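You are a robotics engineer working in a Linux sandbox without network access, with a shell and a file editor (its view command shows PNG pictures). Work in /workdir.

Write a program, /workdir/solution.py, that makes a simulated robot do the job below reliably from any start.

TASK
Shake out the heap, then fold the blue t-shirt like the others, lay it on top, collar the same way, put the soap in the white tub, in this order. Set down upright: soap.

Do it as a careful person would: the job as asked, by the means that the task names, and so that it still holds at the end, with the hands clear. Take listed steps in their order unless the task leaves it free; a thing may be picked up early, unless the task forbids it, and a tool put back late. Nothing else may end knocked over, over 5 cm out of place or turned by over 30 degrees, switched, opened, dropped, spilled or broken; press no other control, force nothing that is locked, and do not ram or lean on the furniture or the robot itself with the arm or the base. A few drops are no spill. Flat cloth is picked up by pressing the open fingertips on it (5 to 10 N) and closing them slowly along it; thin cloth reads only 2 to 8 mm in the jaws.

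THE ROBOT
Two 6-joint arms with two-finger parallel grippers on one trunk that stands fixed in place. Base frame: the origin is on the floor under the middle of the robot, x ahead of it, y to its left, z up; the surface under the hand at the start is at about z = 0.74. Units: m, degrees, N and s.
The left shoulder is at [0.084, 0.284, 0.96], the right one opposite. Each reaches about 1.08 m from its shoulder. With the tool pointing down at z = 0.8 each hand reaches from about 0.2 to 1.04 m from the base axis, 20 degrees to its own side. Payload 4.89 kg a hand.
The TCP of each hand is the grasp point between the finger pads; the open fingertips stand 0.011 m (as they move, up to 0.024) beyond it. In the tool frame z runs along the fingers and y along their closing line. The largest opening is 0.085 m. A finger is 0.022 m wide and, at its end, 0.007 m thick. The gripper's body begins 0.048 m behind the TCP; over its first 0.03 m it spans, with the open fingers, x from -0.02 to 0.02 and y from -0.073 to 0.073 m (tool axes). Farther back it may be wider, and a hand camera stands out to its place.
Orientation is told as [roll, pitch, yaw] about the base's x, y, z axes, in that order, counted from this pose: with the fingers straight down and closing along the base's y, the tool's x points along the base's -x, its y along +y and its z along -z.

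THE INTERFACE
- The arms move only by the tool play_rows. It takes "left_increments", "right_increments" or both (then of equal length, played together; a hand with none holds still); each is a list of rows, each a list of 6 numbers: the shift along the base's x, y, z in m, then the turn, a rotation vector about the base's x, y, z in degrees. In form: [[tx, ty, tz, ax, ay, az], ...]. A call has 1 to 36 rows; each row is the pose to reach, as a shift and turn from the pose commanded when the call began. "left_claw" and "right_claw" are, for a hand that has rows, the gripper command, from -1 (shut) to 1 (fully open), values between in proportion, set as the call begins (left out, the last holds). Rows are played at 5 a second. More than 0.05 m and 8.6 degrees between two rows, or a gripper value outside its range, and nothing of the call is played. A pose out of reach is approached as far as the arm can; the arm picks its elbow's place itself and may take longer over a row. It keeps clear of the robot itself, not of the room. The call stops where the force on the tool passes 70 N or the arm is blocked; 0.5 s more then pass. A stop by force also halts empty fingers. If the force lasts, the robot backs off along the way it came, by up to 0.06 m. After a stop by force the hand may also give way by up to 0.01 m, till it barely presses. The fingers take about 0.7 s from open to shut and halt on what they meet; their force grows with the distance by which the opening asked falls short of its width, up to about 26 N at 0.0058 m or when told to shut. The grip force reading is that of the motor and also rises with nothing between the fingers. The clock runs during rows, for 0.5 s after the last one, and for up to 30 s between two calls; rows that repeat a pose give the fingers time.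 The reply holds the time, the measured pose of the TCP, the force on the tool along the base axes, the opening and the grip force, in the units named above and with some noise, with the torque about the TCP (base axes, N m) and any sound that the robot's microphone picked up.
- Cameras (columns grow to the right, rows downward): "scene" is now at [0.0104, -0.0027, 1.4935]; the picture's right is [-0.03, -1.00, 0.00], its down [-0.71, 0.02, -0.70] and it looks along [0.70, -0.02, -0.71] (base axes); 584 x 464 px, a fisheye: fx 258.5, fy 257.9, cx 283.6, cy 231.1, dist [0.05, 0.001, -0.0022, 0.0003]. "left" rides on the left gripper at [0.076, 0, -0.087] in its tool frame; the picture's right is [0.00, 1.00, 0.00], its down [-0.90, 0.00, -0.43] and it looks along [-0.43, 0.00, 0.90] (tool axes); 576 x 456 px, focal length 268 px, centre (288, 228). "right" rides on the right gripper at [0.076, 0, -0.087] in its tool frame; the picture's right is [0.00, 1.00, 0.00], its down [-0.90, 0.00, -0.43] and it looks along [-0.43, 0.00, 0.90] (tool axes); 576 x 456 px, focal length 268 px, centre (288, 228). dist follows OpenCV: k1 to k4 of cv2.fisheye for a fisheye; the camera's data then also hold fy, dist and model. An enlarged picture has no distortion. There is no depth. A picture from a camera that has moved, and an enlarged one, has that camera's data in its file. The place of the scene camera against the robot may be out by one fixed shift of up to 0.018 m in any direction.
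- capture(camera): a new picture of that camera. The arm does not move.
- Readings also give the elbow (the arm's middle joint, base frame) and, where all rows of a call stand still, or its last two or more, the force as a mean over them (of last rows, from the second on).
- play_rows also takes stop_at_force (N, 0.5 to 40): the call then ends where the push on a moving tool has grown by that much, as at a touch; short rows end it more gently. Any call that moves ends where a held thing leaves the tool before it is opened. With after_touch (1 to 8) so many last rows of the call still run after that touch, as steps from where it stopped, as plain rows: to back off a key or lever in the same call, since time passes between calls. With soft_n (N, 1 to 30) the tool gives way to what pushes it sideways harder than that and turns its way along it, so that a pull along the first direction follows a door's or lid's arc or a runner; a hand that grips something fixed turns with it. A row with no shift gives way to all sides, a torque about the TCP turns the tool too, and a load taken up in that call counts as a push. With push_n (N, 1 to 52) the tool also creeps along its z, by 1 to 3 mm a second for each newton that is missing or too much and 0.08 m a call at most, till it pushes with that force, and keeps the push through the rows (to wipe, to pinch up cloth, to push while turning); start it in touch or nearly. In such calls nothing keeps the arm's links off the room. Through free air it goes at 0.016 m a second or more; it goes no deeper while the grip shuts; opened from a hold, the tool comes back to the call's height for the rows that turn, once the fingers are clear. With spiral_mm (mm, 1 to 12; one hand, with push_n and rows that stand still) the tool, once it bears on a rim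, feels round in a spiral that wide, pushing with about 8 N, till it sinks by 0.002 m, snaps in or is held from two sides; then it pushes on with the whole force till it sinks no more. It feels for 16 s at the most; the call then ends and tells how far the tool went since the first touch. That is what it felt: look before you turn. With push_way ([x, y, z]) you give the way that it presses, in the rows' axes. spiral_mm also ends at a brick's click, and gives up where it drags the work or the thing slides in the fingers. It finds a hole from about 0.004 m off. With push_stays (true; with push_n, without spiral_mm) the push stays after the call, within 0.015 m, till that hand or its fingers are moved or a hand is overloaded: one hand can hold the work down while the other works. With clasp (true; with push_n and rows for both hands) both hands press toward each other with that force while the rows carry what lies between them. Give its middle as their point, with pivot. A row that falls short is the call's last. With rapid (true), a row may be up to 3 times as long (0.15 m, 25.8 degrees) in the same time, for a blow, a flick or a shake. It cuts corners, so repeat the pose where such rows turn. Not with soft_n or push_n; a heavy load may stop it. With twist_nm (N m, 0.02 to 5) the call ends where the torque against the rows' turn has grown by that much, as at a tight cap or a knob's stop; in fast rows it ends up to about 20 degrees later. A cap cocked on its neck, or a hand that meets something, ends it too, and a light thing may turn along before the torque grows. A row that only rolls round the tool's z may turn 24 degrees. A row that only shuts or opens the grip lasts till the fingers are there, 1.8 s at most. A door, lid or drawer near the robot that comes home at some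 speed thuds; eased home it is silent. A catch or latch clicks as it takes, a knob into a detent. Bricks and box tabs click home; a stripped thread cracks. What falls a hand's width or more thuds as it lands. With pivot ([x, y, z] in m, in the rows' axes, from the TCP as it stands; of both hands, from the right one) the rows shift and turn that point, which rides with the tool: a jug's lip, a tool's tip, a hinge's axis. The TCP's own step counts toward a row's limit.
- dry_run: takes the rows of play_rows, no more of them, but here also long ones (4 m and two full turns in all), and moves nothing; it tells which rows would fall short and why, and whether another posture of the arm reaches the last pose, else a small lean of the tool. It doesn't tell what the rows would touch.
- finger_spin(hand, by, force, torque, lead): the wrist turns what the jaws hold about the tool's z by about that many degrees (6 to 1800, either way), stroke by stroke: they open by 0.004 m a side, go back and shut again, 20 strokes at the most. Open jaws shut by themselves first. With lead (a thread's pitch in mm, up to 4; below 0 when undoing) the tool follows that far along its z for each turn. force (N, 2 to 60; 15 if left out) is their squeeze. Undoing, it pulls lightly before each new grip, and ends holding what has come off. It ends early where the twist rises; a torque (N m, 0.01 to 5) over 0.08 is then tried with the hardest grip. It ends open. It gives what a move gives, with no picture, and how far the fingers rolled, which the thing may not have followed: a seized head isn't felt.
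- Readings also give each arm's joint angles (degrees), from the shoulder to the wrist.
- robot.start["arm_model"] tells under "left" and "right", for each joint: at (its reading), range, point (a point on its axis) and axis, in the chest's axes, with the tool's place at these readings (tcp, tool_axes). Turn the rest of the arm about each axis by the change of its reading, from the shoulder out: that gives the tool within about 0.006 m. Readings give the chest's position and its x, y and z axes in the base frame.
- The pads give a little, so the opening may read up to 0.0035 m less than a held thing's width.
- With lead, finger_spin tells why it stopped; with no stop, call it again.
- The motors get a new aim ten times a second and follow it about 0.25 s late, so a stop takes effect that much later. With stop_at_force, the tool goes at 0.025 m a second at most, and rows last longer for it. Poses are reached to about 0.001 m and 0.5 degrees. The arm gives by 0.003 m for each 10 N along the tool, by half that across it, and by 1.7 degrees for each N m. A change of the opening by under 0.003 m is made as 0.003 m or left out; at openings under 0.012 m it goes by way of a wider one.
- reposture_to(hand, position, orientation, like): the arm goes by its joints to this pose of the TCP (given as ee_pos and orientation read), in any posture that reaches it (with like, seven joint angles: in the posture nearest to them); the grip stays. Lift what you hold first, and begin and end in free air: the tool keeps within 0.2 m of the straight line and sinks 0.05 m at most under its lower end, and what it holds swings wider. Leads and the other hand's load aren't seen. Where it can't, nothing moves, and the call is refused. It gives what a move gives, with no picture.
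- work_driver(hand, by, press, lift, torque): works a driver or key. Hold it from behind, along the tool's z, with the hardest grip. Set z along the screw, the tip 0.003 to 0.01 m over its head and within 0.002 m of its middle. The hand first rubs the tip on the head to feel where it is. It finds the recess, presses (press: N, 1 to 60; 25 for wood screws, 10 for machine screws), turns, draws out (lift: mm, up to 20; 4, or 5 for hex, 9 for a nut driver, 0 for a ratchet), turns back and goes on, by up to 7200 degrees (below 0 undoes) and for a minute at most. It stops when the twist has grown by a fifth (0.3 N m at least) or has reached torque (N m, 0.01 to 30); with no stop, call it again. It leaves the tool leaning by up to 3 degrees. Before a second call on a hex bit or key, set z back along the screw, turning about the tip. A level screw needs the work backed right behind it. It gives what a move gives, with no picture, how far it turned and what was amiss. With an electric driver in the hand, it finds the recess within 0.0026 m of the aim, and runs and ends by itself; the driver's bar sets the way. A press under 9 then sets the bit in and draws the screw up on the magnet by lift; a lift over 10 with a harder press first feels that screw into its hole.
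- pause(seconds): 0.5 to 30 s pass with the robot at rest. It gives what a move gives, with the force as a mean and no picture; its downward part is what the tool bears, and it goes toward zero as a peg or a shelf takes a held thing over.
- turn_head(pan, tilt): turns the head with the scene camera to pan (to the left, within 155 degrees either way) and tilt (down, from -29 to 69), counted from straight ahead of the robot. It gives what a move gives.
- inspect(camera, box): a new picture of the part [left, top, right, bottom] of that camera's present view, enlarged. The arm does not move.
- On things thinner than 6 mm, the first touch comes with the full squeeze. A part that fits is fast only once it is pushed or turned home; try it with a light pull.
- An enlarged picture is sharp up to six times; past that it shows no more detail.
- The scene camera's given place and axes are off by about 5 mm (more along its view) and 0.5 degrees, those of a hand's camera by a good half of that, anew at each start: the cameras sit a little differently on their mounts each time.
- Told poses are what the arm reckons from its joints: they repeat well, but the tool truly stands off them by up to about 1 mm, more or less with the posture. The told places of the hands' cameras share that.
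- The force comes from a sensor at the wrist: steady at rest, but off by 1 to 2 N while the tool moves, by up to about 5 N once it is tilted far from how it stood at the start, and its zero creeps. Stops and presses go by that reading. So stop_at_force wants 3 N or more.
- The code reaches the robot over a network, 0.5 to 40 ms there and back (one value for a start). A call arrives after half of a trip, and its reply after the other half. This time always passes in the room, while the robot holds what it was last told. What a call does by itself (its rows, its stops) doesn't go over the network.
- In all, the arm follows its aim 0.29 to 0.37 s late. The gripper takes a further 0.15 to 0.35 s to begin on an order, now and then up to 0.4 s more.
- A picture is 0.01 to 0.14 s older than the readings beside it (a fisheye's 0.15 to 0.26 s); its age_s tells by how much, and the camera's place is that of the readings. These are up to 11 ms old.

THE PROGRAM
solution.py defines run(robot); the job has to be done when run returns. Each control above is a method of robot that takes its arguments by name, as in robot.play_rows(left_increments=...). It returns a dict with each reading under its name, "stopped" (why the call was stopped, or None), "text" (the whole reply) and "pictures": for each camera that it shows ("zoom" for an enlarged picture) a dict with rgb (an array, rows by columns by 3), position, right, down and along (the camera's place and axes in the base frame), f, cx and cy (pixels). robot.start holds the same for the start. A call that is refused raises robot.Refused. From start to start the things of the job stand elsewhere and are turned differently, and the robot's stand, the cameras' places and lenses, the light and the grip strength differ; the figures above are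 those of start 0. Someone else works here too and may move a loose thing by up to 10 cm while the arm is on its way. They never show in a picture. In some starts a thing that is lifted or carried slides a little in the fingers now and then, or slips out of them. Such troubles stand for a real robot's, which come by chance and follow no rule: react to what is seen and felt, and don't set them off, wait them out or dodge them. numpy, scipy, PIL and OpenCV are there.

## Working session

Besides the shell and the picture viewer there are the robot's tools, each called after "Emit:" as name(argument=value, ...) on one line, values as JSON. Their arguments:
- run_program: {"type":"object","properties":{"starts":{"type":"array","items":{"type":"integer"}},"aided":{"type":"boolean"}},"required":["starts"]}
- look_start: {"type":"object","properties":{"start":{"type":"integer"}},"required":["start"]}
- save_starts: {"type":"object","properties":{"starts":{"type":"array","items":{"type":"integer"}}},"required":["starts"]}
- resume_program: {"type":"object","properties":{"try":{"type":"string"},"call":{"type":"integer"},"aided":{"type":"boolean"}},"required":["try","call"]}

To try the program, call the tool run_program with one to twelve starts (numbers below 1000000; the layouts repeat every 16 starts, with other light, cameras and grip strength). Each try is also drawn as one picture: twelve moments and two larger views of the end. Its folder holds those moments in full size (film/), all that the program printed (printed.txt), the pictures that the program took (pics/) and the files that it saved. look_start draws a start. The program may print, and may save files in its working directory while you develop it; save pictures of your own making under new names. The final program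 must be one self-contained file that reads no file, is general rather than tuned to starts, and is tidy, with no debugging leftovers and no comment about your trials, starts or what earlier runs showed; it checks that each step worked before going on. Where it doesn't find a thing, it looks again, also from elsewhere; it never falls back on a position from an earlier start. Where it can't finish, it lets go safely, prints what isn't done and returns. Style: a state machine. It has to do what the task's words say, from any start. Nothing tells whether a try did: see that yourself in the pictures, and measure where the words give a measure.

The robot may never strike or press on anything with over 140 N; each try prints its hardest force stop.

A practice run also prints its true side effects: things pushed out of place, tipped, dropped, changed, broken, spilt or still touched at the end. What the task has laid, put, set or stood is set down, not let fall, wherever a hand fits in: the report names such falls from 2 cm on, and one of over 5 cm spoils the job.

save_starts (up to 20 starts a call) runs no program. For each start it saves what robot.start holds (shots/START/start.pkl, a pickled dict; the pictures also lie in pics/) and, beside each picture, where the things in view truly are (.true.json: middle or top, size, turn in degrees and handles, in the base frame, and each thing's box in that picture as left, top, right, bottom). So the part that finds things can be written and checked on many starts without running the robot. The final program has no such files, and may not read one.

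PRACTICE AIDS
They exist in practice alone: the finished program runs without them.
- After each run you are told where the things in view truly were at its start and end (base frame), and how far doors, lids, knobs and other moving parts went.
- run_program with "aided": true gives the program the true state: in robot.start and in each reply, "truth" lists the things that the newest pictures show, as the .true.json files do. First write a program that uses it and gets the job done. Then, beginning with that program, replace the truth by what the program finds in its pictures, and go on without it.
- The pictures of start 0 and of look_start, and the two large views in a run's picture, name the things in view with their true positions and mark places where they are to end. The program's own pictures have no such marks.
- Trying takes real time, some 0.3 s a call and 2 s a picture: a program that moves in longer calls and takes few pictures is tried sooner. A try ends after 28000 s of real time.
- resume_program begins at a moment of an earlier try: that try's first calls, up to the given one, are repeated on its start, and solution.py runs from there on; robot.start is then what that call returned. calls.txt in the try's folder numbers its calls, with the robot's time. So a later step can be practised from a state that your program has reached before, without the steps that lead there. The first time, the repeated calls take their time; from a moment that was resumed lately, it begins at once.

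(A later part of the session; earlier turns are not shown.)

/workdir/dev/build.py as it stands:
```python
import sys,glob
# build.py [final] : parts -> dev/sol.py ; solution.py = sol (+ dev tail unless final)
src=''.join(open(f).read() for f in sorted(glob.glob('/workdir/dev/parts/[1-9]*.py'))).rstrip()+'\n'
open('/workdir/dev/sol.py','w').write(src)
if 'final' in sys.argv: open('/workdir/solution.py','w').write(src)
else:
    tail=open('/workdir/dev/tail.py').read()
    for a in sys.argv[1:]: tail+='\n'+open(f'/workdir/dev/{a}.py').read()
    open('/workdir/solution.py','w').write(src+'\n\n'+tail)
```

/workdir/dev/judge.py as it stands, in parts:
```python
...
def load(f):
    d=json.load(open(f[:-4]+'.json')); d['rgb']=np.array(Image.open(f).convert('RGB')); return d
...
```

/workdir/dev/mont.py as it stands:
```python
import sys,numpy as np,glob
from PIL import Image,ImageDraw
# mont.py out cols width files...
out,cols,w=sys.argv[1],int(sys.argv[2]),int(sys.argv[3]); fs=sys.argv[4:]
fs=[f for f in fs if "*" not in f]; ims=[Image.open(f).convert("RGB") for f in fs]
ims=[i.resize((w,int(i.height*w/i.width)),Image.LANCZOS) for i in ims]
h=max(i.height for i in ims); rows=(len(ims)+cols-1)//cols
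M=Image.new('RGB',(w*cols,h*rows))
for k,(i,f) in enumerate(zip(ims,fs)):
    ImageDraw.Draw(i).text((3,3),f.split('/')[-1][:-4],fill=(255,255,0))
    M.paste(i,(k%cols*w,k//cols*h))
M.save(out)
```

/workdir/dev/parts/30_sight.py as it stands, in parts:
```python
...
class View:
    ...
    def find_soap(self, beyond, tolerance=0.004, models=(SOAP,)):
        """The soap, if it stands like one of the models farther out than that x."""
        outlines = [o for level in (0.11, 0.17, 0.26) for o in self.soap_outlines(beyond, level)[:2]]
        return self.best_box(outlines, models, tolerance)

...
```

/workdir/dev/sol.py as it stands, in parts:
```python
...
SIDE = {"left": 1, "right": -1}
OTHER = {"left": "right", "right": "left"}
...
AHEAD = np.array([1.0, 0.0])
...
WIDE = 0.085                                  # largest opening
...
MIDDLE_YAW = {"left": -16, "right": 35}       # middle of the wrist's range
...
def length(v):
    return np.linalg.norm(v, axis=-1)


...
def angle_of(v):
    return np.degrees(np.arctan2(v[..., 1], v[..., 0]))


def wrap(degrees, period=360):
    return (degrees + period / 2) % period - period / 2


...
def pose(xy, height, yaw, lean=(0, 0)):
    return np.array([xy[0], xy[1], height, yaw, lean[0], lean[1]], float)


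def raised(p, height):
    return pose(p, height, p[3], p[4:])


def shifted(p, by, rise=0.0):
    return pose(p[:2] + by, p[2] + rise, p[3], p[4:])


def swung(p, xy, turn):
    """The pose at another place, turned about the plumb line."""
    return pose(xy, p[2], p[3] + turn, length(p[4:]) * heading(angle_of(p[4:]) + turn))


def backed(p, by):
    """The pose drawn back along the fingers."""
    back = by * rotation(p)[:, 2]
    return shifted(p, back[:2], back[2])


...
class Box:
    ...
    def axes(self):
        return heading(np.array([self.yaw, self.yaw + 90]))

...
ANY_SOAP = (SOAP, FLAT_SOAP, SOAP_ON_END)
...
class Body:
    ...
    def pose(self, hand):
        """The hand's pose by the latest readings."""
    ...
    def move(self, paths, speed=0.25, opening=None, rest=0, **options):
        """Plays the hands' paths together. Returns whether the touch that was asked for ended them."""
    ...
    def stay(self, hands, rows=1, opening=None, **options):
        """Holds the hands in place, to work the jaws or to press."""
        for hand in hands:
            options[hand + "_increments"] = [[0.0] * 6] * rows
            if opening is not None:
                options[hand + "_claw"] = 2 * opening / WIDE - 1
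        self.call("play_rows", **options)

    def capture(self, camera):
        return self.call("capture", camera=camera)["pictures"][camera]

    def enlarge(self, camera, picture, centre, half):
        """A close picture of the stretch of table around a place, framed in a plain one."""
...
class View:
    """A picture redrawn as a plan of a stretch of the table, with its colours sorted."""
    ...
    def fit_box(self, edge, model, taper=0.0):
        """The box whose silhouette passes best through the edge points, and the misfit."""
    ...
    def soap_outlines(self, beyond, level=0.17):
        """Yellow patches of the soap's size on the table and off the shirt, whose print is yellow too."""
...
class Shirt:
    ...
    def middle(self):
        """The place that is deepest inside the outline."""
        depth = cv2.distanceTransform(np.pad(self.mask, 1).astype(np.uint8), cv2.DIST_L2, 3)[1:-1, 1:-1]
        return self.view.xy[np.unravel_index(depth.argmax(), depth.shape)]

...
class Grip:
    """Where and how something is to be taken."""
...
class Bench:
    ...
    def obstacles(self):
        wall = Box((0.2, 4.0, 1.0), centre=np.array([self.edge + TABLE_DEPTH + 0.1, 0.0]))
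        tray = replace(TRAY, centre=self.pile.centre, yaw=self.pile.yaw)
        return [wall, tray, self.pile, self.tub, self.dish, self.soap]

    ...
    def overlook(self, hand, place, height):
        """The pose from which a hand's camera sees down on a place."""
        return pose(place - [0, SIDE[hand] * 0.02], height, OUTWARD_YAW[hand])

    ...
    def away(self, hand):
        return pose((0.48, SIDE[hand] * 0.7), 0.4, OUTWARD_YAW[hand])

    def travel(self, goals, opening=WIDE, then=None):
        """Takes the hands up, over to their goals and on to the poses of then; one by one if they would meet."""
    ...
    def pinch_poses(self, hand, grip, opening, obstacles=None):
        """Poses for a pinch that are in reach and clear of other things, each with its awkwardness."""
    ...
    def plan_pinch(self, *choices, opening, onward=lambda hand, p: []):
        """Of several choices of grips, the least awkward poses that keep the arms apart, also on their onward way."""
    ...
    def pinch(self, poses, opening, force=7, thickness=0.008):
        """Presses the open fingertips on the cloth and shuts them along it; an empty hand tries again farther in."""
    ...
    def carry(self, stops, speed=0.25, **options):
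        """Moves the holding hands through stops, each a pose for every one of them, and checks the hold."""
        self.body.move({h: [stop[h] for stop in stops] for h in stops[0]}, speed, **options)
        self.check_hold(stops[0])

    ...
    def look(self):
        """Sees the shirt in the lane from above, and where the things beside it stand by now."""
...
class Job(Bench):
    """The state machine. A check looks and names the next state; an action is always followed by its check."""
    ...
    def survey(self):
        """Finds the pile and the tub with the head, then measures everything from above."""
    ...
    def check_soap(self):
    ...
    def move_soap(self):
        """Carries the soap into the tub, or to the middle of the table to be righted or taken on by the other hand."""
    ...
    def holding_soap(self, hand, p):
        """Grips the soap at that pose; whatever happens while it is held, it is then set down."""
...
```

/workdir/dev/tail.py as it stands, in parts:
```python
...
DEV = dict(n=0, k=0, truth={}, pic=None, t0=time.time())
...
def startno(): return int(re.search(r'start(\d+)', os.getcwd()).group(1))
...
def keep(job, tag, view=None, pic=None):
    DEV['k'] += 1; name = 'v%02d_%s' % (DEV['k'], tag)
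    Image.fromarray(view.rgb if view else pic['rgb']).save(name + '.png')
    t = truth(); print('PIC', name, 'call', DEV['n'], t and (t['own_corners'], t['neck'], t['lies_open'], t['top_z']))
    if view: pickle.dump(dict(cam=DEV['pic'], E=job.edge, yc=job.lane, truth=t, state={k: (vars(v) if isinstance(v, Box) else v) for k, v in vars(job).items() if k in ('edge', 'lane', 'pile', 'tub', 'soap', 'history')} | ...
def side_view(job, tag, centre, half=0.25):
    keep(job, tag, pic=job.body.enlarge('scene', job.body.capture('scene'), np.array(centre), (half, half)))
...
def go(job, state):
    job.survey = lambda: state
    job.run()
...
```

Emit:
run_program(starts=[600,601,602,603,604,605], aided=true)

```text
start 600: the program ran to its end; ended at 101 s after 58 calls; force stops 0; side effects: none; picture: runs/056_start600/film.png
truly, at the start (base frame, m): blue t-shirt middle [0.597, 0.01, 0.775], its own corners (two of the hem, then the upper outer ends) [[0.678, 0.005, 0.742], [0.602, -0.013, 0.741], [0.58, 0.108, 0.741], [0.658, -0.063, 0.743]], the middle of its top edge [0.506, 0.063, 0.741], 17% lying open; soap middle [0.788, 0.378, 0.772], turned 100.0 degrees; wash tub top [0.539, -0.346, 0.744], turned -88.0 degrees; white tub middle [0.539, -0.346, 0.777], turned -88.0 degrees; folded red t-shirt middle [0.528, 0.426, 0.775], turned -97.0 degrees; folded white t-shirt middle [0.534, 0.421, 0.754], turned -98.0 degrees; t-shirt tray middle [0.532, 0.426, 0.746], turned -98.0 degrees
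truly, at the end (base frame, m): blue t-shirt middle [0.518, 0.438, 0.819], its own corners (two of the hem, then the upper outer ends) [[0.565, 0.486, 0.787], [0.507, 0.445, 0.791], [0.481, 0.518, 0.786], [0.56, 0.413, 0.786]], the middle of its top edge [0.458, 0.459, 0.787], 16% lying open; soap middle [0.538, -0.351, 0.772], turned 101.0 degrees; wash tub top [0.539, -0.346, 0.744], turned -88.0 degrees; green shorts middle [0.527, 0.867, 0.777], its own corners (two of the hem, then the upper outer ends) [[0.475, 0.876, 0.745], [0.48, 0.759, 0.745], [0.588, 0.744, 0.747], [0.615, 0.894, 0.747]], the middle of its top edge [0.543, 0.789, 0.745], 18% lying open; red tub middle [0.526, 0.858, 0.777], turned -90.0 degrees

start 601: the program ran to its end; ended at 80 s after 48 calls; force stops 0; side effects: none; picture: runs/056_start601/film.png
truly, at the start (base frame, m): blue t-shirt middle [0.697, 0.06, 0.775], its own corners (two of the hem, then the upper outer ends) [[0.778, 0.055, 0.742], [0.702, 0.037, 0.741], [0.68, 0.158, 0.741], [0.758, -0.013, 0.743]], the middle of its top edge [0.606, 0.113, 0.741], 17% lying open; soap middle [0.881, 0.373, 0.772], turned -109.0 degrees; wash tub top [0.604, -0.302, 0.744], turned -81.0 degrees; white tub middle [0.604, -0.302, 0.777], turned -81.0 degrees; folded red t-shirt middle [0.628, 0.426, 0.775], turned -93.0 degrees; folded white t-shirt middle [0.634, 0.425, 0.754], turned -94.0 degrees; t-shirt tray middle [0.632, 0.426, 0.746], turned -94.0 degrees; small dish middle [0.881, 0.373, 0.745], turned -104.0 degrees
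truly, at the end (base frame, m): blue t-shirt middle [0.61, 0.422, 0.824], its own corners (two of the hem, then the upper outer ends) [[0.653, 0.439, 0.787], [0.589, 0.424, 0.795], [0.589, 0.503, 0.786], [0.644, 0.328, 0.789]], the middle of its top edge [0.554, 0.447, 0.787], 15% lying open; soap middle [0.616, -0.312, 0.772], turned -110.0 degrees; wash tub top [0.604, -0.302, 0.744], turned -81.0 degrees

start 602: the program ran to its end; ended at 78 s after 44 calls; force stops 0; side effects: none; picture: runs/056_start602/film.png
truly, at the start (base frame, m): blue t-shirt middle [0.665, 0.13, 0.775], its own corners (two of the hem, then the upper outer ends) [[0.584, 0.135, 0.742], [0.66, 0.153, 0.741], [0.682, 0.032, 0.741], [0.604, 0.203, 0.743]], the middle of its top edge [0.756, 0.077, 0.741], 17% lying open; soap middle [0.817, 0.35, 0.772], turned -65.0 degrees; wash tub top [0.58, -0.301, 0.744], turned -97.0 degrees; folded red t-shirt middle [0.573, 0.512, 0.775], turned -87.0 degrees; white tub middle [0.58, -0.301, 0.777], turned -97.0 degrees; folded white t-shirt middle [0.583, 0.516, 0.754], turned -88.0 degrees; t-shirt tray middle [0.577, 0.513, 0.746], turned -87.0 degrees; small dish middle [0.817, 0.35, 0.745], turned -60.0 degrees
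truly, at the end (base frame, m): blue t-shirt middle [0.558, 0.509, 0.821], its own corners (two of the hem, then the upper outer ends) [[0.544, 0.493, 0.803], [0.567, 0.522, 0.823], [0.583, 0.531, 0.786], [0.482, 0.534, 0.786]], the middle of its top edge [0.6, 0.556, 0.789], 14% lying open; soap middle [0.578, -0.304, 0.772], turned -63.0 degrees; wash tub top [0.58, -0.301, 0.744], turned -97.0 degrees; folded red t-shirt middle [0.573, 0.512, 0.775], turned -87.0 degrees

start 603: the program ran to its end; ended at 104 s after 58 calls; force stops 0; side effects: none; picture: runs/056_start603/film.png
truly, at the start (base frame, m): blue t-shirt middle [0.615, 0.18, 0.775], its own corners (two of the hem, then the upper outer ends) [[0.534, 0.185, 0.742], [0.61, 0.203, 0.741], [0.632, 0.082, 0.741], [0.554, 0.253, 0.743]], the middle of its top edge [0.706, 0.127, 0.741], 17% lying open; soap middle [0.781, 0.559, 0.772], turned 149.0 degrees; wash tub top [0.541, -0.208, 0.744], turned -74.0 degrees; folded red t-shirt middle [0.535, 0.6, 0.775], turned -91.0 degrees; folded white t-shirt middle [0.542, 0.601, 0.754], turned -93.0 degrees; t-shirt tray middle [0.54, 0.601, 0.746], turned -92.0 degrees; white tub middle [0.541, -0.208, 0.777], turned -74.0 degrees; small dish middle [0.781, 0.559, 0.745], turned 154.0 degrees
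truly, at the end (base frame, m): blue t-shirt middle [0.521, 0.594, 0.82], its own corners (two of the hem, then the upper outer ends) [[0.495, 0.575, 0.787], [0.53, 0.597, 0.828], [0.539, 0.535, 0.786], [0.448, 0.621, 0.786]], the middle of its top edge [0.513, 0.647, 0.789], 14% lying open; soap middle [0.538, -0.208, 0.772], turned 151.0 degrees; wash tub top [0.541, -0.208, 0.744], turned -74.0 degrees; folded red t-shirt middle [0.535, 0.6, 0.775], turned -91.0 degrees; folded white t-shirt middle [0.542, 0.601, 0.754], turned -93.0 degrees; t-shirt tray middle [0.54, 0.601, 0.746], turned -92.0 degrees

start 604: the program ran to its end; ended at 104 s after 61 calls; force stops 0; side effects: none; picture: runs/056_start604/film.png
truly, at the start (base frame, m): blue t-shirt middle [0.765, 0.13, 0.775], its own corners (two of the hem, then the upper outer ends) [[0.684, 0.135, 0.742], [0.76, 0.153, 0.741], [0.782, 0.032, 0.741], [0.704, 0.203, 0.743]], the middle of its top edge [0.856, 0.077, 0.741], 17% lying open; soap middle [0.901, 0.401, 0.772], turned 85.0 degrees; wash tub top [0.731, -0.302, 0.744], turned -83.0 degrees; white tub middle [0.731, -0.302, 0.777], turned -83.0 degrees; folded red t-shirt middle [0.672, 0.564, 0.775], turned -84.0 degrees; folded white t-shirt middle [0.682, 0.571, 0.754], turned -86.0 degrees; t-shirt tray middle [0.676, 0.565, 0.746], turned -85.0 degrees
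truly, at the end (base frame, m): blue t-shirt middle [0.653, 0.566, 0.82], its own corners (two of the hem, then the upper outer ends) [[0.61, 0.548, 0.787], [0.673, 0.587, 0.826], [0.695, 0.532, 0.786], [0.585, 0.584, 0.786]], the middle of its top edge [0.712, 0.581, 0.787], 16% lying open; soap middle [0.718, -0.301, 0.772], turned 84.0 degrees; wash tub top [0.732, -0.302, 0.744], turned -83.0 degrees

start 605: the program ran to its end; ended at 99 s after 58 calls; force stops 0; side effects: none; picture: runs/056_start605/film.png
truly, at the start (base frame, m): blue t-shirt middle [0.697, 0.06, 0.775], its own corners (two of the hem, then the upper outer ends) [[0.778, 0.055, 0.742], [0.702, 0.037, 0.741], [0.68, 0.158, 0.741], [0.758, -0.013, 0.743]], the middle of its top edge [0.606, 0.113, 0.741], 17% lying open; soap middle [0.879, 0.326, 0.772], turned 162.0 degrees; wash tub top [0.658, -0.354, 0.744], turned -84.0 degrees; folded red t-shirt middle [0.615, 0.46, 0.775], turned -90.0 degrees; white tub middle [0.658, -0.354, 0.777], turned -84.0 degrees; folded white t-shirt middle [0.621, 0.462, 0.754], turned -91.0 degrees; t-shirt tray middle [0.619, 0.461, 0.746], turned -90.0 degrees
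truly, at the end (base frame, m): blue t-shirt middle [0.592, 0.452, 0.822], its own corners (two of the hem, then the upper outer ends) [[0.653, 0.503, 0.787], [0.588, 0.455, 0.804], [0.578, 0.533, 0.786], [0.602, 0.363, 0.79]], the middle of its top edge [0.541, 0.492, 0.787], 15% lying open; soap middle [0.659, -0.357, 0.772], turned 164.0 degrees; wash tub top [0.658, -0.354, 0.744], turned -84.0 degrees
```

```bash
cd /workdir/runs; for n in 600 601; do grep -B8 -A6 TOPPLED 056_start$n/log.txt | cut -c1-250; done
```

```text
  #31 t49 l(0.599 0.050 0.113|-80 -0 0) F-0,0,-0 o55.2
  #32 t52 l(0.539 0.030 0.280|-90 -0 0) F-0,0,0 o85.2 r(0.480 -0.700 0.400|90 0 -0) F-1,-0,-0 o85.2
SEE 3 Box(size=(0.09, 0.03, 0.056), foot=0.004, centre=array([0.59803687, 0.04953678]), yaw=np.float64(-79.73782004227448)) top [1. 0.] {'name': 'soap', 'centre': [0.6, 0.047, 0.768], 'size': [0.09, 0.03, 0.056], 'yaw': 100.0, 'tilt': 0, 'foot_top_z'
  #34 t54 l(0.599 0.049 0.036|-80 -0 -0) F-0,0,0 o60.0 r(0.480 -0.700 0.400|90 -0 -0) F0,-1,-1 o60.0
  #35 t56 l(0.598 0.049 0.037|-80 0 -0) F0,1,0 o30.0
  #36 t58 l(0.598 0.050 0.057|-80 -41 -7) F0,1,-1 o30.0
  #37 t60 l(0.598 0.050 0.057|-80 -41 -8) F-0,1,0 o84.8
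  #38 t62 l(0.638 0.056 0.160|-80 -41 -8) F0,1,0 o84.8
TOPPLED 0
STATE check_soap  t62 real 159 call 38
  #39 t65 l(0.480 0.700 0.400|-90 -0 0) F-0,-0,-0 o84.8 r(0.537 -0.331 0.420|90 0 0) F-0,-1,0 o85.2
  #41 t68 l(0.538 0.029 0.280|-90 -0 0) F-0,0,-0 o84.8 r(0.480 -0.700 0.401|90 -0 0) F-0,-0,-0 o85.2
SEE 4 Box(size=(0.09, 0.03, 0.056), foot=0.004, centre=array([0.57945862, 0.04639875]), yaw=np.float64(-79.35175794879667)) top [1. 0.] {'name': 'soap', 'centre': [0.581, 0.044, 0.768], 'size': [0.09, 0.03, 0.056], 'yaw': 100.0, 'tilt': 0, 'foot_top_
STATE move_soap  t68 real 163 call 42
  #43 t71 l(0.480 0.701 0.400|-90 -0 -0) F-0,0,0 o70.0 r(0.579 0.046 0.117|-79 -0 0) F-0,-0,0 o70.4
SEE 3 Box(size=(0.09, 0.03, 0.056), foot=0.004, centre=array([ 0.60450239, -0.30983866]), yaw=np.float64(70.60034790751317)) top [ 1. -0.] {'name': 'soap', 'centre': [0.603, -0.306, 0.772], 'size': [0.09, 0.03, 0.056], 'yaw': -109.0, 'tilt': 0, 'foot
  #37 t64 l(0.480 0.700 0.400|-90 -0 -0) F-0,-0,-0 o85.1 r(0.545 -0.289 0.280|90 0 0) F0,0,0 o85.1
SEE 4 Box(size=(0.09, 0.03, 0.056), foot=0.004, centre=array([ 0.60469674, -0.31009295]), yaw=np.float64(70.34597177258081)) top [ 1. -0.] {'name': 'soap', 'centre': [0.603, -0.306, 0.772], 'size': [0.09, 0.03, 0.056], 'yaw': -109.0, 'tilt': 0, 'foot
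  #39 t66 l(0.480 0.700 0.400|-90 -0 0) F-0,0,0 o60.5 r(0.604 -0.310 0.036|70 -0 -0) F-0,-0,0 o60.5
  #40 t68 r(0.605 -0.310 0.036|70 -0 -0) F0,-0,1 o30.1
  #41 t70 r(0.605 -0.310 0.056|70 40 -14) F0,0,-2 o30.1
  #42 t72 r(0.605 -0.310 0.056|70 40 -14) F-0,-0,-0 o85.1
  #43 t74 r(0.566 -0.297 0.161|70 40 -14) F0,-1,0 o85.1
TOPPLED 1
STATE check_soap  t74 real 159 call 43
  #44 t76 l(0.480 0.700 0.400|-90 0 -0) F-0,0,-1 o85.1 r(0.602 -0.288 0.420|90 0 0) F0,0,-1 o85.1
  #46 t78 l(0.479 0.700 0.401|-90 -0 0) F0,-0,-0 o85.1 r(0.545 -0.290 0.280|90 0 0) F0,0,0 o85.1
SEE 5 Box(size=(0.09, 0.03, 0.056), foot=0.004, centre=array([ 0.61761666, -0.31566502]), yaw=np.float64(69.19039103175572)) top [ 1. -0.] {'name': 'soap', 'centre': [0.616, -0.312, 0.772], 'size': [0.09, 0.03, 0.056], 'yaw': -110.0, 'tilt': 0, 'foot
  #48 t80 l(0.480 0.700 0.399|-90 -0 0) F0,-0,0 o85.1 r(0.480 -0.700 0.400|90 -0 -0) F0,1,0 o85.1
END real 163
```

```bash
cd /workdir/dev; cat > x15.py <<'E'
def topple(job, sign):
    s = job.find_soap(); way = s.axes[1] * sign
    hand = 'left' if s.centre[1] > 0 else 'right'
    yaw = MIDDLE_YAW[hand] + wrap(angle_of(way) - MIDDLE_YAW[hand], 180)
    a = pose(s.centre - 0.04 * way, 0.047, yaw)
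    job.travel({hand: raised(a, 0.12), OTHER[hand]: job.away(OTHER[hand])}, 0.0, then={hand: a})
    job.body.move({hand: [shifted(a, 0.058 * way), shifted(a, 0.058 * way, 0.08)]}, [0.06, 0.2])
def main(robot):
    job = Job(robot); job.MOST_ACTIONS = 8; job.MOST_TROUBLES = 4
    job.survey(); job.steps_done = 3; n = startno()
    sh = job.shirt = job.look()
    held = job.pinch(job.plan_pinch({'left': Grip(sh.middle(), AHEAD, -90)}, opening=0.06), 0.06, thickness=0.03)['left']
    job.carry([{'left': raised(held, 0.4)}, {'left': pose(job.pile.centre - [0.02, 0], 0.4, -90)}, {'left': pose(job.pile.centre - [0.02, 0], 0.1, -90)}], 0.4)
    job.body.stay(['left'], 1, 0.06)
    case = n % 3
    job.check_soap(); goal = job.soap_goal
    job.soap_goal = lambda h, held, *pl: None if length(pl[0] - job.tub.centre) < 0.001 else goal(h, held, *pl)
    job.move_soap(); job.soap_goal = goal
    topple(job, 1 if n // 3 % 2 else -1)
    if case:
        job.check_soap()
        place = job.tub.centre + [0.01, 0.03] if case == 1 else job.dish.centre + [0.02, -0.1]
        hand = 'right' if case == 1 else 'left'
        p = min(job.pinch_poses(hand, Grip(job.soap.centre, job.soap.axes[1], 0, slew=0, floor=0.02), WIDE, job.obstacles()[:4]), key=lambda o: o[0])[1]
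        job.travel({hand: backed(p, 0.1), OTHER[hand]: job.away(OTHER[hand])}, WIDE)
        with job.holding_soap(hand, p) as held:
            g = swung(held, place, 35)
            job.carry([{hand: shifted(held, 0, 0.11)}, {hand: shifted(g, 0, 0.11)}, {hand: shifted(g, 0, 0.02)}], 0.2)
    print('TOPPLED', case)
    go(job, job.check_soap)
    p = job.soap.centre; y = job.soap.axes[1] * np.sign(job.soap.axes[1][0] + 1e-9)
    job.travel({'right': job.overlook('right', p + [0, -0.12], 0.2)})
    keep(job, 'end', pic=job.body.enlarge('right', job.body.capture('right'), p, (0.06, 0.06)))
    job.travel({'right': job.away('right')}); side_view(job, 'endside', p, 0.06)
_see = Job.see_soap
def see_soap(s, place):
    r = _see(s, place); DEV['k'] += 1
    pickle.dump(dict(pic=DEV['pic'], soap=r and vars(r), top=s.soap_top, truth=DEV['truth'].get('soap')), open('s%02d.pkl' % DEV['k'], 'wb'))
    t = DEV['truth'].get('soap') or {}
    print('SEE', DEV['k'], r and (r.size, r.centre.round(3), round(r.yaw)), 'top', s.soap_top.round(2), [t.get(k) for k in ('centre', 'yaw', 'tilt')]); return r
Job.see_soap = see_soap
E
python3 build.py x15
```

```text
(no output)
```

Emit:
run_program(starts=[600,601,602,603,604,605], aided=true)

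```text
start 600: the program ran to its end; ended at 141 s after 85 calls; force stops 0; side effects: none; picture: runs/057_start600/film.png
truly, at the start (base frame, m): blue t-shirt middle [0.597, 0.01, 0.775], its own corners (two of the hem, then the upper outer ends) [[0.678, 0.005, 0.742], [0.602, -0.013, 0.741], [0.58, 0.108, 0.741], [0.658, -0.063, 0.743]], the middle of its top edge [0.506, 0.063, 0.741], 17% lying open; soap middle [0.788, 0.378, 0.772], turned 100.0 degrees; wash tub top [0.539, -0.346, 0.744], turned -88.0 degrees; white tub middle [0.539, -0.346, 0.777], turned -88.0 degrees; folded red t-shirt middle [0.528, 0.426, 0.775], turned -97.0 degrees; folded white t-shirt middle [0.534, 0.421, 0.754], turned -98.0 degrees; t-shirt tray middle [0.532, 0.426, 0.746], turned -98.0 degrees
truly, at the end (base frame, m): blue t-shirt middle [0.508, 0.418, 0.824], its own corners (two of the hem, then the upper outer ends) [[0.554, 0.47, 0.787], [0.501, 0.413, 0.795], [0.498, 0.506, 0.794], [0.514, 0.344, 0.791]], the middle of its top edge [0.455, 0.44, 0.787], 14% lying open; soap middle [0.538, -0.351, 0.772], turned -169.0 degrees; wash tub top [0.539, -0.346, 0.744], turned -88.0 degrees; green shorts middle [0.527, 0.867, 0.777], its own corners (two of the hem, then the upper outer ends) [[0.475, 0.876, 0.745], [0.48, 0.759, 0.745], [0.588, 0.744, 0.747], [0.615, 0.894, 0.747]], the middle of its top edge [0.543, 0.789, 0.745], 18% lying open; red tub middle [0.526, 0.858, 0.777], turned -90.0 degrees

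start 601: the program ran to its end; ended at 77 s after 46 calls; force stops 0; side effects: none; picture: runs/057_start601/film.png
truly, at the start (base frame, m): blue t-shirt middle [0.697, 0.06, 0.775], its own corners (two of the hem, then the upper outer ends) [[0.778, 0.055, 0.742], [0.702, 0.037, 0.741], [0.68, 0.158, 0.741], [0.758, -0.013, 0.743]], the middle of its top edge [0.606, 0.113, 0.741], 17% lying open; soap middle [0.881, 0.373, 0.772], turned -109.0 degrees; wash tub top [0.604, -0.302, 0.744], turned -81.0 degrees; white tub middle [0.604, -0.302, 0.777], turned -81.0 degrees; folded red t-shirt middle [0.628, 0.426, 0.775], turned -93.0 degrees; folded white t-shirt middle [0.634, 0.425, 0.754], turned -94.0 degrees; t-shirt tray middle [0.632, 0.426, 0.746], turned -94.0 degrees; small dish middle [0.881, 0.373, 0.745], turned -104.0 degrees
truly, at the end (base frame, m): blue t-shirt middle [0.61, 0.421, 0.825], its own corners (two of the hem, then the upper outer ends) [[0.656, 0.447, 0.787], [0.593, 0.426, 0.793], [0.583, 0.504, 0.786], [0.64, 0.336, 0.792]], the middle of its top edge [0.555, 0.448, 0.787], 15% lying open; soap middle [0.747, 0.068, 0.755], turned -107.0 degrees; wash tub top [0.604, -0.302, 0.744], turned -81.0 degrees; small dish middle [0.881, 0.373, 0.745], turned -104.0 degrees; white tub middle [0.604, -0.302, 0.777], turned -81.0 degrees; folded red t-shirt middle [0.628, 0.426, 0.775], turned -93.0 degrees

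start 602: the program ran to its end; ended at 76 s after 47 calls; force stops 0; side effects: none; picture: runs/057_start602/film.png
truly, at the start (base frame, m): blue t-shirt middle [0.665, 0.13, 0.775], its own corners (two of the hem, then the upper outer ends) [[0.584, 0.135, 0.742], [0.66, 0.153, 0.741], [0.682, 0.032, 0.741], [0.604, 0.203, 0.743]], the middle of its top edge [0.756, 0.077, 0.741], 17% lying open; soap middle [0.817, 0.35, 0.772], turned -65.0 degrees; wash tub top [0.58, -0.301, 0.744], turned -97.0 degrees; folded red t-shirt middle [0.573, 0.512, 0.775], turned -87.0 degrees; white tub middle [0.58, -0.301, 0.777], turned -97.0 degrees; folded white t-shirt middle [0.583, 0.516, 0.754], turned -88.0 degrees; t-shirt tray middle [0.577, 0.513, 0.746], turned -87.0 degrees; small dish middle [0.817, 0.35, 0.745], turned -60.0 degrees
truly, at the end (base frame, m): blue t-shirt middle [0.549, 0.506, 0.82], its own corners (two of the hem, then the upper outer ends) [[0.51, 0.489, 0.804], [0.547, 0.516, 0.825], [0.594, 0.487, 0.786], [0.483, 0.525, 0.786]], the middle of its top edge [0.61, 0.537, 0.787], 15% lying open; soap middle [0.607, 0.075, 0.755], turned -64.0 degrees; wash tub top [0.58, -0.301, 0.744], turned -97.0 degrees; small dish middle [0.817, 0.35, 0.745], turned -60.0 degrees

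start 603: the program ran to its end; ended at 175 s after 101 calls; force stops 0; side effects: none; picture: runs/057_start603/film.png
truly, at the start (base frame, m): blue t-shirt middle [0.615, 0.18, 0.775], its own corners (two of the hem, then the upper outer ends) [[0.534, 0.185, 0.742], [0.61, 0.203, 0.741], [0.632, 0.082, 0.741], [0.554, 0.253, 0.743]], the middle of its top edge [0.706, 0.127, 0.741], 17% lying open; soap middle [0.781, 0.559, 0.772], turned 149.0 degrees; wash tub top [0.541, -0.208, 0.744], turned -74.0 degrees; folded red t-shirt middle [0.535, 0.6, 0.775], turned -91.0 degrees; folded white t-shirt middle [0.542, 0.601, 0.754], turned -93.0 degrees; t-shirt tray middle [0.54, 0.601, 0.746], turned -92.0 degrees; white tub middle [0.541, -0.208, 0.777], turned -74.0 degrees; small dish middle [0.781, 0.559, 0.745], turned 154.0 degrees
truly, at the end (base frame, m): blue t-shirt middle [0.515, 0.591, 0.819], its own corners (two of the hem, then the upper outer ends) [[0.491, 0.576, 0.803], [0.525, 0.59, 0.822], [0.539, 0.535, 0.786], [0.445, 0.625, 0.786]], the middle of its top edge [0.515, 0.646, 0.791], 14% lying open; soap middle [0.539, -0.207, 0.772], turned 1.0 degrees; wash tub top [0.541, -0.208, 0.744], turned -74.0 degrees; folded red t-shirt middle [0.535, 0.6, 0.775], turned -91.0 degrees; folded white t-shirt middle [0.542, 0.601, 0.754], turned -93.0 degrees; t-shirt tray middle [0.54, 0.601, 0.746], turned -92.0 degrees

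start 604: the program ran to its end; ended at 197 s after 114 calls; force stops 0; side effects: none; picture: runs/057_start604/film.png
truly, at the start (base frame, m): blue t-shirt middle [0.765, 0.13, 0.775], its own corners (two of the hem, then the upper outer ends) [[0.684, 0.135, 0.742], [0.76, 0.153, 0.741], [0.782, 0.032, 0.741], [0.704, 0.203, 0.743]], the middle of its top edge [0.856, 0.077, 0.741], 17% lying open; soap middle [0.901, 0.401, 0.772], turned 85.0 degrees; wash tub top [0.731, -0.302, 0.744], turned -83.0 degrees; white tub middle [0.731, -0.302, 0.777], turned -83.0 degrees; folded red t-shirt middle [0.672, 0.564, 0.775], turned -84.0 degrees; folded white t-shirt middle [0.682, 0.571, 0.754], turned -86.0 degrees; t-shirt tray middle [0.676, 0.565, 0.746], turned -85.0 degrees
truly, at the end (base frame, m): blue t-shirt middle [0.652, 0.565, 0.82], its own corners (two of the hem, then the upper outer ends) [[0.615, 0.557, 0.789], [0.666, 0.589, 0.816], [0.693, 0.525, 0.786], [0.58, 0.575, 0.786]], the middle of its top edge [0.719, 0.579, 0.787], 16% lying open; soap middle [0.735, -0.307, 0.772], turned -180.0 degrees; wash tub top [0.731, -0.302, 0.744], turned -83.0 degrees

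start 605: the program ran to its end; ended at 204 s after 123 calls; force stops 0; side effects: none; picture: runs/057_start605/film.png
truly, at the start (base frame, m): blue t-shirt middle [0.697, 0.06, 0.775], its own corners (two of the hem, then the upper outer ends) [[0.778, 0.055, 0.742], [0.702, 0.037, 0.741], [0.68, 0.158, 0.741], [0.758, -0.013, 0.743]], the middle of its top edge [0.606, 0.113, 0.741], 17% lying open; soap middle [0.879, 0.326, 0.772], turned 162.0 degrees; wash tub top [0.658, -0.354, 0.744], turned -84.0 degrees; folded red t-shirt middle [0.615, 0.46, 0.775], turned -90.0 degrees; white tub middle [0.658, -0.354, 0.777], turned -84.0 degrees; folded white t-shirt middle [0.621, 0.462, 0.754], turned -91.0 degrees; t-shirt tray middle [0.619, 0.461, 0.746], turned -90.0 degrees
truly, at the end (base frame, m): blue t-shirt middle [0.596, 0.453, 0.823], its own corners (two of the hem, then the upper outer ends) [[0.642, 0.523, 0.787], [0.597, 0.442, 0.8], [0.577, 0.536, 0.787], [0.608, 0.361, 0.79]], the middle of its top edge [0.544, 0.479, 0.787], 15% lying open; soap middle [0.66, -0.357, 0.772], turned 179.0 degrees; wash tub top [0.658, -0.354, 0.744], turned -84.0 degrees
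```

```bash
cd /workdir/runs; for n in 601 602; do echo == $n; tail -22 057_start$n/log.txt | cut -c1-220; done; for n in 600 603 604 605; do echo == $n; sed -n '/TOPPLED/,$p' 057_start$n/log.txt | grep -v "^  #" | grep -v "^STATE" | cut -c1-220; done; sed -n '/STATE tip_soap/,/STATE check/p' 057_start600/log.txt | cut -c1-160; cd ../dev; python3 mont.py v/a.png 4 350 ../runs/057_*/v*_end*.png
```

```text
== 601
SEE 4 ((0.09, 0.056, 0.03), array([0.747, 0.071]), 71) top [ 0.95 -0.32] [[0.744, 0.068, 0.755], -109.0, 90]
  #40 t67 l(0.479 0.701 0.399|-90 0 0) F-0,1,-0 o85.1 r(0.748 0.071 0.107|71 -0 0) F-0,1,-0 o85.1
  #41 t68 r(0.746 0.070 0.062|71 -0 0) F0,1,1 o85.1
  #42 t70 r(0.747 0.070 0.007|71 -0 0) F0,1,0 o85.1
  #43 t72 r(0.747 0.071 0.007|71 -0 0) F0,1,1 o56.0
  #44 t74 r(0.740 0.051 0.116|73 0 0) F-0,-0,-0 o0.0 stopped in row 4 (right hand): the held thing left the tool; the commanded pose is now the measured one
  #45 t75 r(0.740 0.051 0.116|73 0 0) F-0,0,-0 o25.0
  #46 t77 r(0.740 0.052 0.216|73 0 0) F-0,1,-0 o25.0
Traceback (most recent call last):
  File "solution.py", line 1634, in run
    try: main(robot)
         ~~~~^^^^^^^
  File "solution.py", line 1665, in main
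    job.carry([{hand: shifted(held, 0, 0.11)}, {hand: shifted(g, 0, 0.11)}, {hand: shifted(g, 0, 0.02)}], 0.2)
    ~~~~~~~~~^^^^^^^^^^^^^^^^^^^^^^^^^^^^^^^^^^^^^^^^^^^^^^^^^^^^^^^^^^^^^^^^^^^^^^^^^^^^^^^^^^^^^^^^^^^^^^^^^
  File "solution.py", line 904, in carry
    self.body.move({h: [stop[h] for stop in stops] for h in stops[0]}, speed, **options)
    ~~~~~~~~~~~~~~^^^^^^^^^^^^^^^^^^^^^^^^^^^^^^^^^^^^^^^^^^^^^^^^^^^^^^^^^^^^^^^^^^^^^^
  File "solution.py", line 324, in move
    raise Trouble(f"a move ended early: {reply['stopped'] or 'out of reach'}")
<run_path>.Trouble: a move ended early: stopped in row 4 (right hand): the held thing left the tool; the commanded pose is now the measured one
END real 192
== 602
SEE 4 ((0.09, 0.056, 0.03), array([0.605, 0.077]), -65) top [-0.91 -0.42] [[0.609, 0.077, 0.755], -65.0, 90]
  #41 t65 l(0.605 0.078 0.108|-65 0 0) F0,0,0 o85.1 r(0.480 -0.700 0.400|90 -0 0) F0,0,-0 o85.1
  #42 t66 l(0.605 0.077 0.062|-65 -0 0) F0,0,0 o85.1
  #43 t69 l(0.605 0.077 0.007|-65 -0 0) F0,0,0 o85.1
  #44 t72 l(0.605 0.077 0.008|-65 -0 -0) F0,0,3 o56.0
  #45 t73 l(0.635 0.099 0.117|-60 -0 -0) F0,-1,0 o0.0 stopped in row 5 (left hand): the held thing left the tool; the commanded pose is now the measured one
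  #46 t74 l(0.635 0.099 0.117|-60 -0 -0) F0,-0,-0 o25.0
  #47 t76 l(0.635 0.100 0.217|-60 -0 -0) F0,0,-0 o25.0
Traceback (most recent call last):
  File "solution.py", line 1634, in run
    try: main(robot)
         ~~~~^^^^^^^
  File "solution.py", line 1665, in main
    job.carry([{hand: shifted(held, 0, 0.11)}, {hand: shifted(g, 0, 0.11)}, {hand: shifted(g, 0, 0.02)}], 0.2)
    ~~~~~~~~~^^^^^^^^^^^^^^^^^^^^^^^^^^^^^^^^^^^^^^^^^^^^^^^^^^^^^^^^^^^^^^^^^^^^^^^^^^^^^^^^^^^^^^^^^^^^^^^^^
  File "solution.py", line 904, in carry
    self.body.move({h: [stop[h] for stop in stops] for h in stops[0]}, speed, **options)
    ~~~~~~~~~~~~~~^^^^^^^^^^^^^^^^^^^^^^^^^^^^^^^^^^^^^^^^^^^^^^^^^^^^^^^^^^^^^^^^^^^^^^
  File "solution.py", line 324, in move
    raise Trouble(f"a move ended early: {reply['stopped'] or 'out of reach'}")
<run_path>.Trouble: a move ended early: stopped in row 5 (left hand): the held thing left the tool; the commanded pose is now the measured one
END real 168
== 600
TOPPLED 0
SEE 4 ((0.09, 0.056, 0.03), array([0.555, 0.042]), -79) top [-0.98 -0.19] [[0.556, 0.039, 0.755], 100.0, 90]
Action 1: tip_soap
SEE 5 ((0.056, 0.03, 0.09), array([0.56 , 0.025]), 11) top [-0.98 -0.19] [[0.558, 0.026, 0.785], 101.0, 90]
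Action 2: tip_soap
SEE 6 ((0.09, 0.03, 0.056), array([0.533, 0.017]), 11) top [-0.98 -0.19] [[0.533, 0.019, 0.768], -169.0, 0]
Action 3: move_soap
SEE 7 ((0.09, 0.03, 0.056), array([ 0.541, -0.352]), 12) top [-0.98 -0.19] [[0.538, -0.351, 0.772], -169.0, 0]
PIC v08_end call 82 ([[0.554, 0.47, 0.787], [0.501, 0.413, 0.795], [0.498, 0.506, 0.794], [0.514, 0.344, 0.791]], [0.455, 0.44, 0.787], 0.14, 0.903)
PIC v09_endside call 85 ([[0.554, 0.47, 0.787], [0.501, 0.413, 0.795], [0.498, 0.506, 0.794], [0.514, 0.344, 0.791]], [0.455, 0.44, 0.787], 0.14, 0.903)
END real 217
== 603
TOPPLED 0
SEE 4 ((0.09, 0.056, 0.03), array([0.61 , 0.251]), -31) top [0.51 0.86] [[0.614, 0.254, 0.755], 149.0, 90]
Action 1: move_soap
SEE 5 ((0.09, 0.056, 0.03), array([0.556, 0.209]), -90) top [-1. -0.] [[0.56, 0.213, 0.755], -90.0, 90]
Action 2: tip_soap
SEE 6 ((0.056, 0.03, 0.09), array([0.557, 0.197]), 1) top [-1.  0.] [[0.558, 0.193, 0.785], 114.0, 90]
Action 3: tip_soap
SEE 7 ((0.09, 0.03, 0.056), array([0.523, 0.194]), 1) top [-1.  0.] [[0.528, 0.197, 0.768], 1.0, 0]
Action 4: move_soap
SEE 8 ((0.09, 0.03, 0.056), array([ 0.537, -0.204]), 1) top [-1.    0.01] [[0.539, -0.207, 0.772], 1.0, 0]
PIC v09_end call 98 ([[0.491, 0.576, 0.803], [0.525, 0.59, 0.822], [0.539, 0.535, 0.786], [0.445, 0.625, 0.786]], [0.515, 0.646, 0.791], 0.14, 0.883)
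PIC v10_endside call 101 ([[0.491, 0.576, 0.803], [0.525, 0.59, 0.822], [0.539, 0.535, 0.786], [0.445, 0.625, 0.786]], [0.515, 0.646, 0.791], 0.14, 0.883)
END real 240
== 604
TOPPLED 1
SEE 5 ((0.09, 0.056, 0.03), array([ 0.74 , -0.279]), -59) top [-0.86 -0.51] [[0.739, -0.278, 0.759], 120.0, 90]
Action 1: move_soap
SEE 6 ((0.09, 0.056, 0.03), array([0.601, 0.118]), -90) top [1. 0.] [[0.601, 0.117, 0.755], -90.0, 90]
Action 2: tip_soap
SEE 7 ((0.056, 0.03, 0.09), array([0.602, 0.1  ]), 0) top [1. 0.] [[0.601, 0.101, 0.785], 163.0, 90]
Action 3: tip_soap
SEE 8 ((0.09, 0.03, 0.056), array([0.631, 0.101]), 0) top [1. 0.] [[0.631, 0.1, 0.768], -180.0, 0]
Action 4: move_soap
SEE 9 ((0.09, 0.03, 0.056), array([ 0.734, -0.307]), 2) top [1. 0.] [[0.735, -0.307, 0.772], -180.0, 0]
PIC v10_end call 111 ([[0.615, 0.557, 0.789], [0.666, 0.589, 0.816], [0.693, 0.525, 0.786], [0.58, 0.575, 0.786]], [0.719, 0.579, 0.787], 0.16, 0.884)
PIC v11_endside call 114 ([[0.615, 0.557, 0.789], [0.666, 0.589, 0.816], [0.693, 0.525, 0.786], [0.58, 0.575, 0.786]], [0.719, 0.579, 0.787], 0.16, 0.884)
END real 237
== 605
TOPPLED 2
SEE 5 ((0.09, 0.056, 0.03), array([0.905, 0.233]), 17) top [-0.29  0.96] [[0.903, 0.228, 0.755], -163.0, 90]
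Action 1: move_soap
SEE 6 ((0.09, 0.056, 0.03), array([0.561, 0.061]), -89) top [1.   0.01] [[0.56, 0.056, 0.755], 90.0, 90]
Action 2: tip_soap
SEE 7 ((0.056, 0.03, 0.09), array([0.563, 0.081]), 0) top [1. 0.] [[0.561, 0.078, 0.785], -156.0, 90]
Action 3: tip_soap
SEE 8 ((0.09, 0.03, 0.056), array([0.593, 0.084]), 0) top [1. 0.] [[0.592, 0.08, 0.768], 180.0, 0]
move_soap: a finger came down on something
Action 4: move_soap
SEE 9 ((0.09, 0.03, 0.056), array([0.555, 0.132]), -2) top [1. 0.] [[0.555, 0.127, 0.768], 179.0, 0]
Action 5: move_soap
SEE 10 ((0.09, 0.03, 0.056), array([ 0.662, -0.357]), -1) top [1.   0.01] [[0.66, -0.357, 0.772], 179.0, 0]
PIC v11_end call 120 ([[0.642, 0.523, 0.787], [0.597, 0.442, 0.8], [0.577, 0.536, 0.787], [0.608, 0.361, 0.79]], [0.544, 0.479, 0.787], 0.15, 0.899)
PIC v12_endside call 123 ([[0.642, 0.523, 0.787], [0.597, 0.442, 0.8], [0.577, 0.536, 0.787], [0.608, 0.361, 0.79]], [0.544, 0.479, 0.787], 0.15, 0.899)
END real 245
STATE tip_soap  t63 real 170 call 39
  #40 t65 l(0.566 -0.018 0.149|-79 -8 44) F1,2,-0 o85.2 r(0.480 -0.700 0.401|90 -0 -0) F-0,0,-0 o85.2
  #41 t66 l(0.566 -0.015 0.051|-79 -8 44) F1,2,-0 o85.2
  #42 t69 l(0.558 0.023 0.013|-79 -8 44) F1,2,0 o85.2
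  #43 t72 l(0.558 0.023 0.013|-79 -8 44) F0,2,3 o56.0
  #44 t75 l(0.558 0.023 0.079|-79 8 -44) F-2,-0,-2 o56.0
  #45 t77 l(0.558 0.023 0.061|-79 8 -44) F-1,-0,0 o56.0 stopped in row 7 (left hand): the force on the tool changed by as much as was asked; the commanded pose 
  #46 t78 l(0.558 0.023 0.061|-79 8 -44) F-2,-0,0 o81.2
  #47 t80 l(0.545 0.093 0.132|-79 8 -44) F-2,-0,-0 o81.2
Action 1: tip_soap
STATE check_soap  t80 real 179 call 47
STATE tip_soap  t85 real 183 call 51
  #52 t88 l(0.480 0.700 0.400|-90 0 0) F-0,0,-0 o70.4 r(0.516 0.016 0.151|12 44 9) F-0,-1,-0 o70.4
  #53 t89 r(0.520 0.018 0.111|11 44 9) F-0,-1,0 o70.4
  #54 t92 r(0.558 0.025 0.072|11 44 9) F-0,-1,0 o70.4
  #55 t93 r(0.558 0.025 0.072|11 44 9) F-0,-1,0 o30.0
  #56 t96 r(0.558 0.024 0.046|11 -44 -8) F-2,-0,-3 o30.0
  #57 t98 r(0.558 0.024 0.028|11 -44 -9) F-2,-0,-1 o30.0 stopped in row 7 (right hand): the force on the tool changed by as much as was asked; the commanded pos
  #58 t100 r(0.558 0.024 0.028|11 -44 -8) F-2,-0,-2 o55.2
  #59 t102 r(0.627 0.038 0.099|11 -39 -5) F-2,-1,-2 o55.2
Action 2: tip_soap
STATE check_soap  t102 real 192 call 59
```

View /workdir/dev/v/a.png

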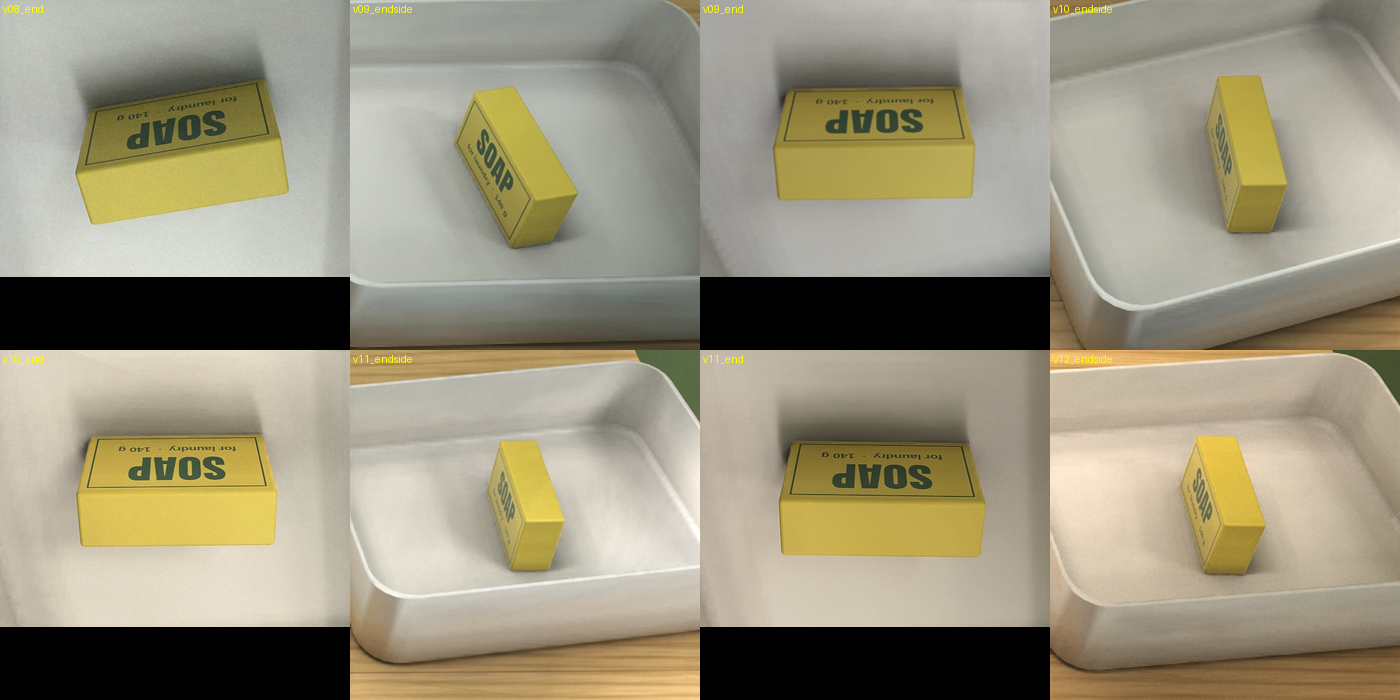

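```bash
cd /workdir/dev; python3 build.py final; ls ../runs/054_start1036/pics | tail -8; cat > t_any.py <<'E'
import json,glob,sys,numpy as np,collections
from sol import *
from PIL import Image
from multiprocessing import Pool
def one(f):
    c=json.load(open(f))
    if abs(c['position'][2]-1.131)>0.004 or c.get('f',0)>400: return None
    c['rgb']=np.array(Image.open(f[:-5]+'.png').convert('RGB'))
    hand='left' if 'left' in f.split('/')[-1] else 'right'
    place=np.array(c['position'][:2])+[0.06,-SIDE[hand]*0.056]
    v=View(c,place,(0.17,0.17),grain=0.001)
    outlines=[o for level in (0.11,0.17,0.26) for o in v.soap_outlines(0.3,level)[:2]]
    m=[min([v.fit_box(e,k)[1] for e in outlines if len(e)>0.9*sum(k.size[:2])/v.grain],default=1) for k in ANY_SOAP]
    return f[14:],np.round(np.array(m)*1000,1)
fs=[f for r in sys.argv[1:] for f in sorted(glob.glob(f'/workdir/runs/{r}_*/pics/*.json')) if 'scene' not in f and 'zoom' not in f and 'true' not in f]
with Pool(4) as p: res=[r for r in p.map(one,fs) if r]
print(len(res),collections.Counter(int(m.argmin()) for f,m in res))
for f,m in sorted(res,key=lambda r:np.sort(r[1])[1]-np.sort(r[1])[0])[:14]: print(f,m)
for f,m in res:
    if m.argmin() and f[:3]<'055': print('NOT UPRIGHT',f,m)
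E
time python3 t_any.py 049 050 051 054 057
```

```text
224_left.json
224_left.png
226_right.json
226_right.png
238_right.json
238_right.png
241_right.json
241_right.png
170 Counter({0: 155, 1: 11, 2: 4})
049_start1002/pics/000_left.json [1000 1000 1000]
049_start1002/pics/000_right.json [1000 1000 1000]
050_start1014/pics/000_left.json [1000 1000 1000]
050_start1015/pics/000_left.json [7.5 8.  7.5]
050_start1015/pics/000_right.json [1000 1000 1000]
050_start1021/pics/000_right.json [1000 1000 1000]
051_start1035/pics/000_left.json [1000 1000 1000]
057_start602/pics/000_right.json [1000 1000 1000]
049_start1011/pics/000_left.json [6.1 6.7 6.9]
049_start1009/pics/174_right.json [3.6 7.7 5.5]
051_start1031/pics/176_left.json [0.9 7.2 3.8]
057_start604/pics/100_left.json [3.3 7.2 0.4]
050_start1015/pics/188_left.json [0.9 7.1 3.9]
057_start600/pics/064_right.json [3.4 6.5 0.4]
real	0m17.347s
user	0m27.756s
sys	0m1.066s
```

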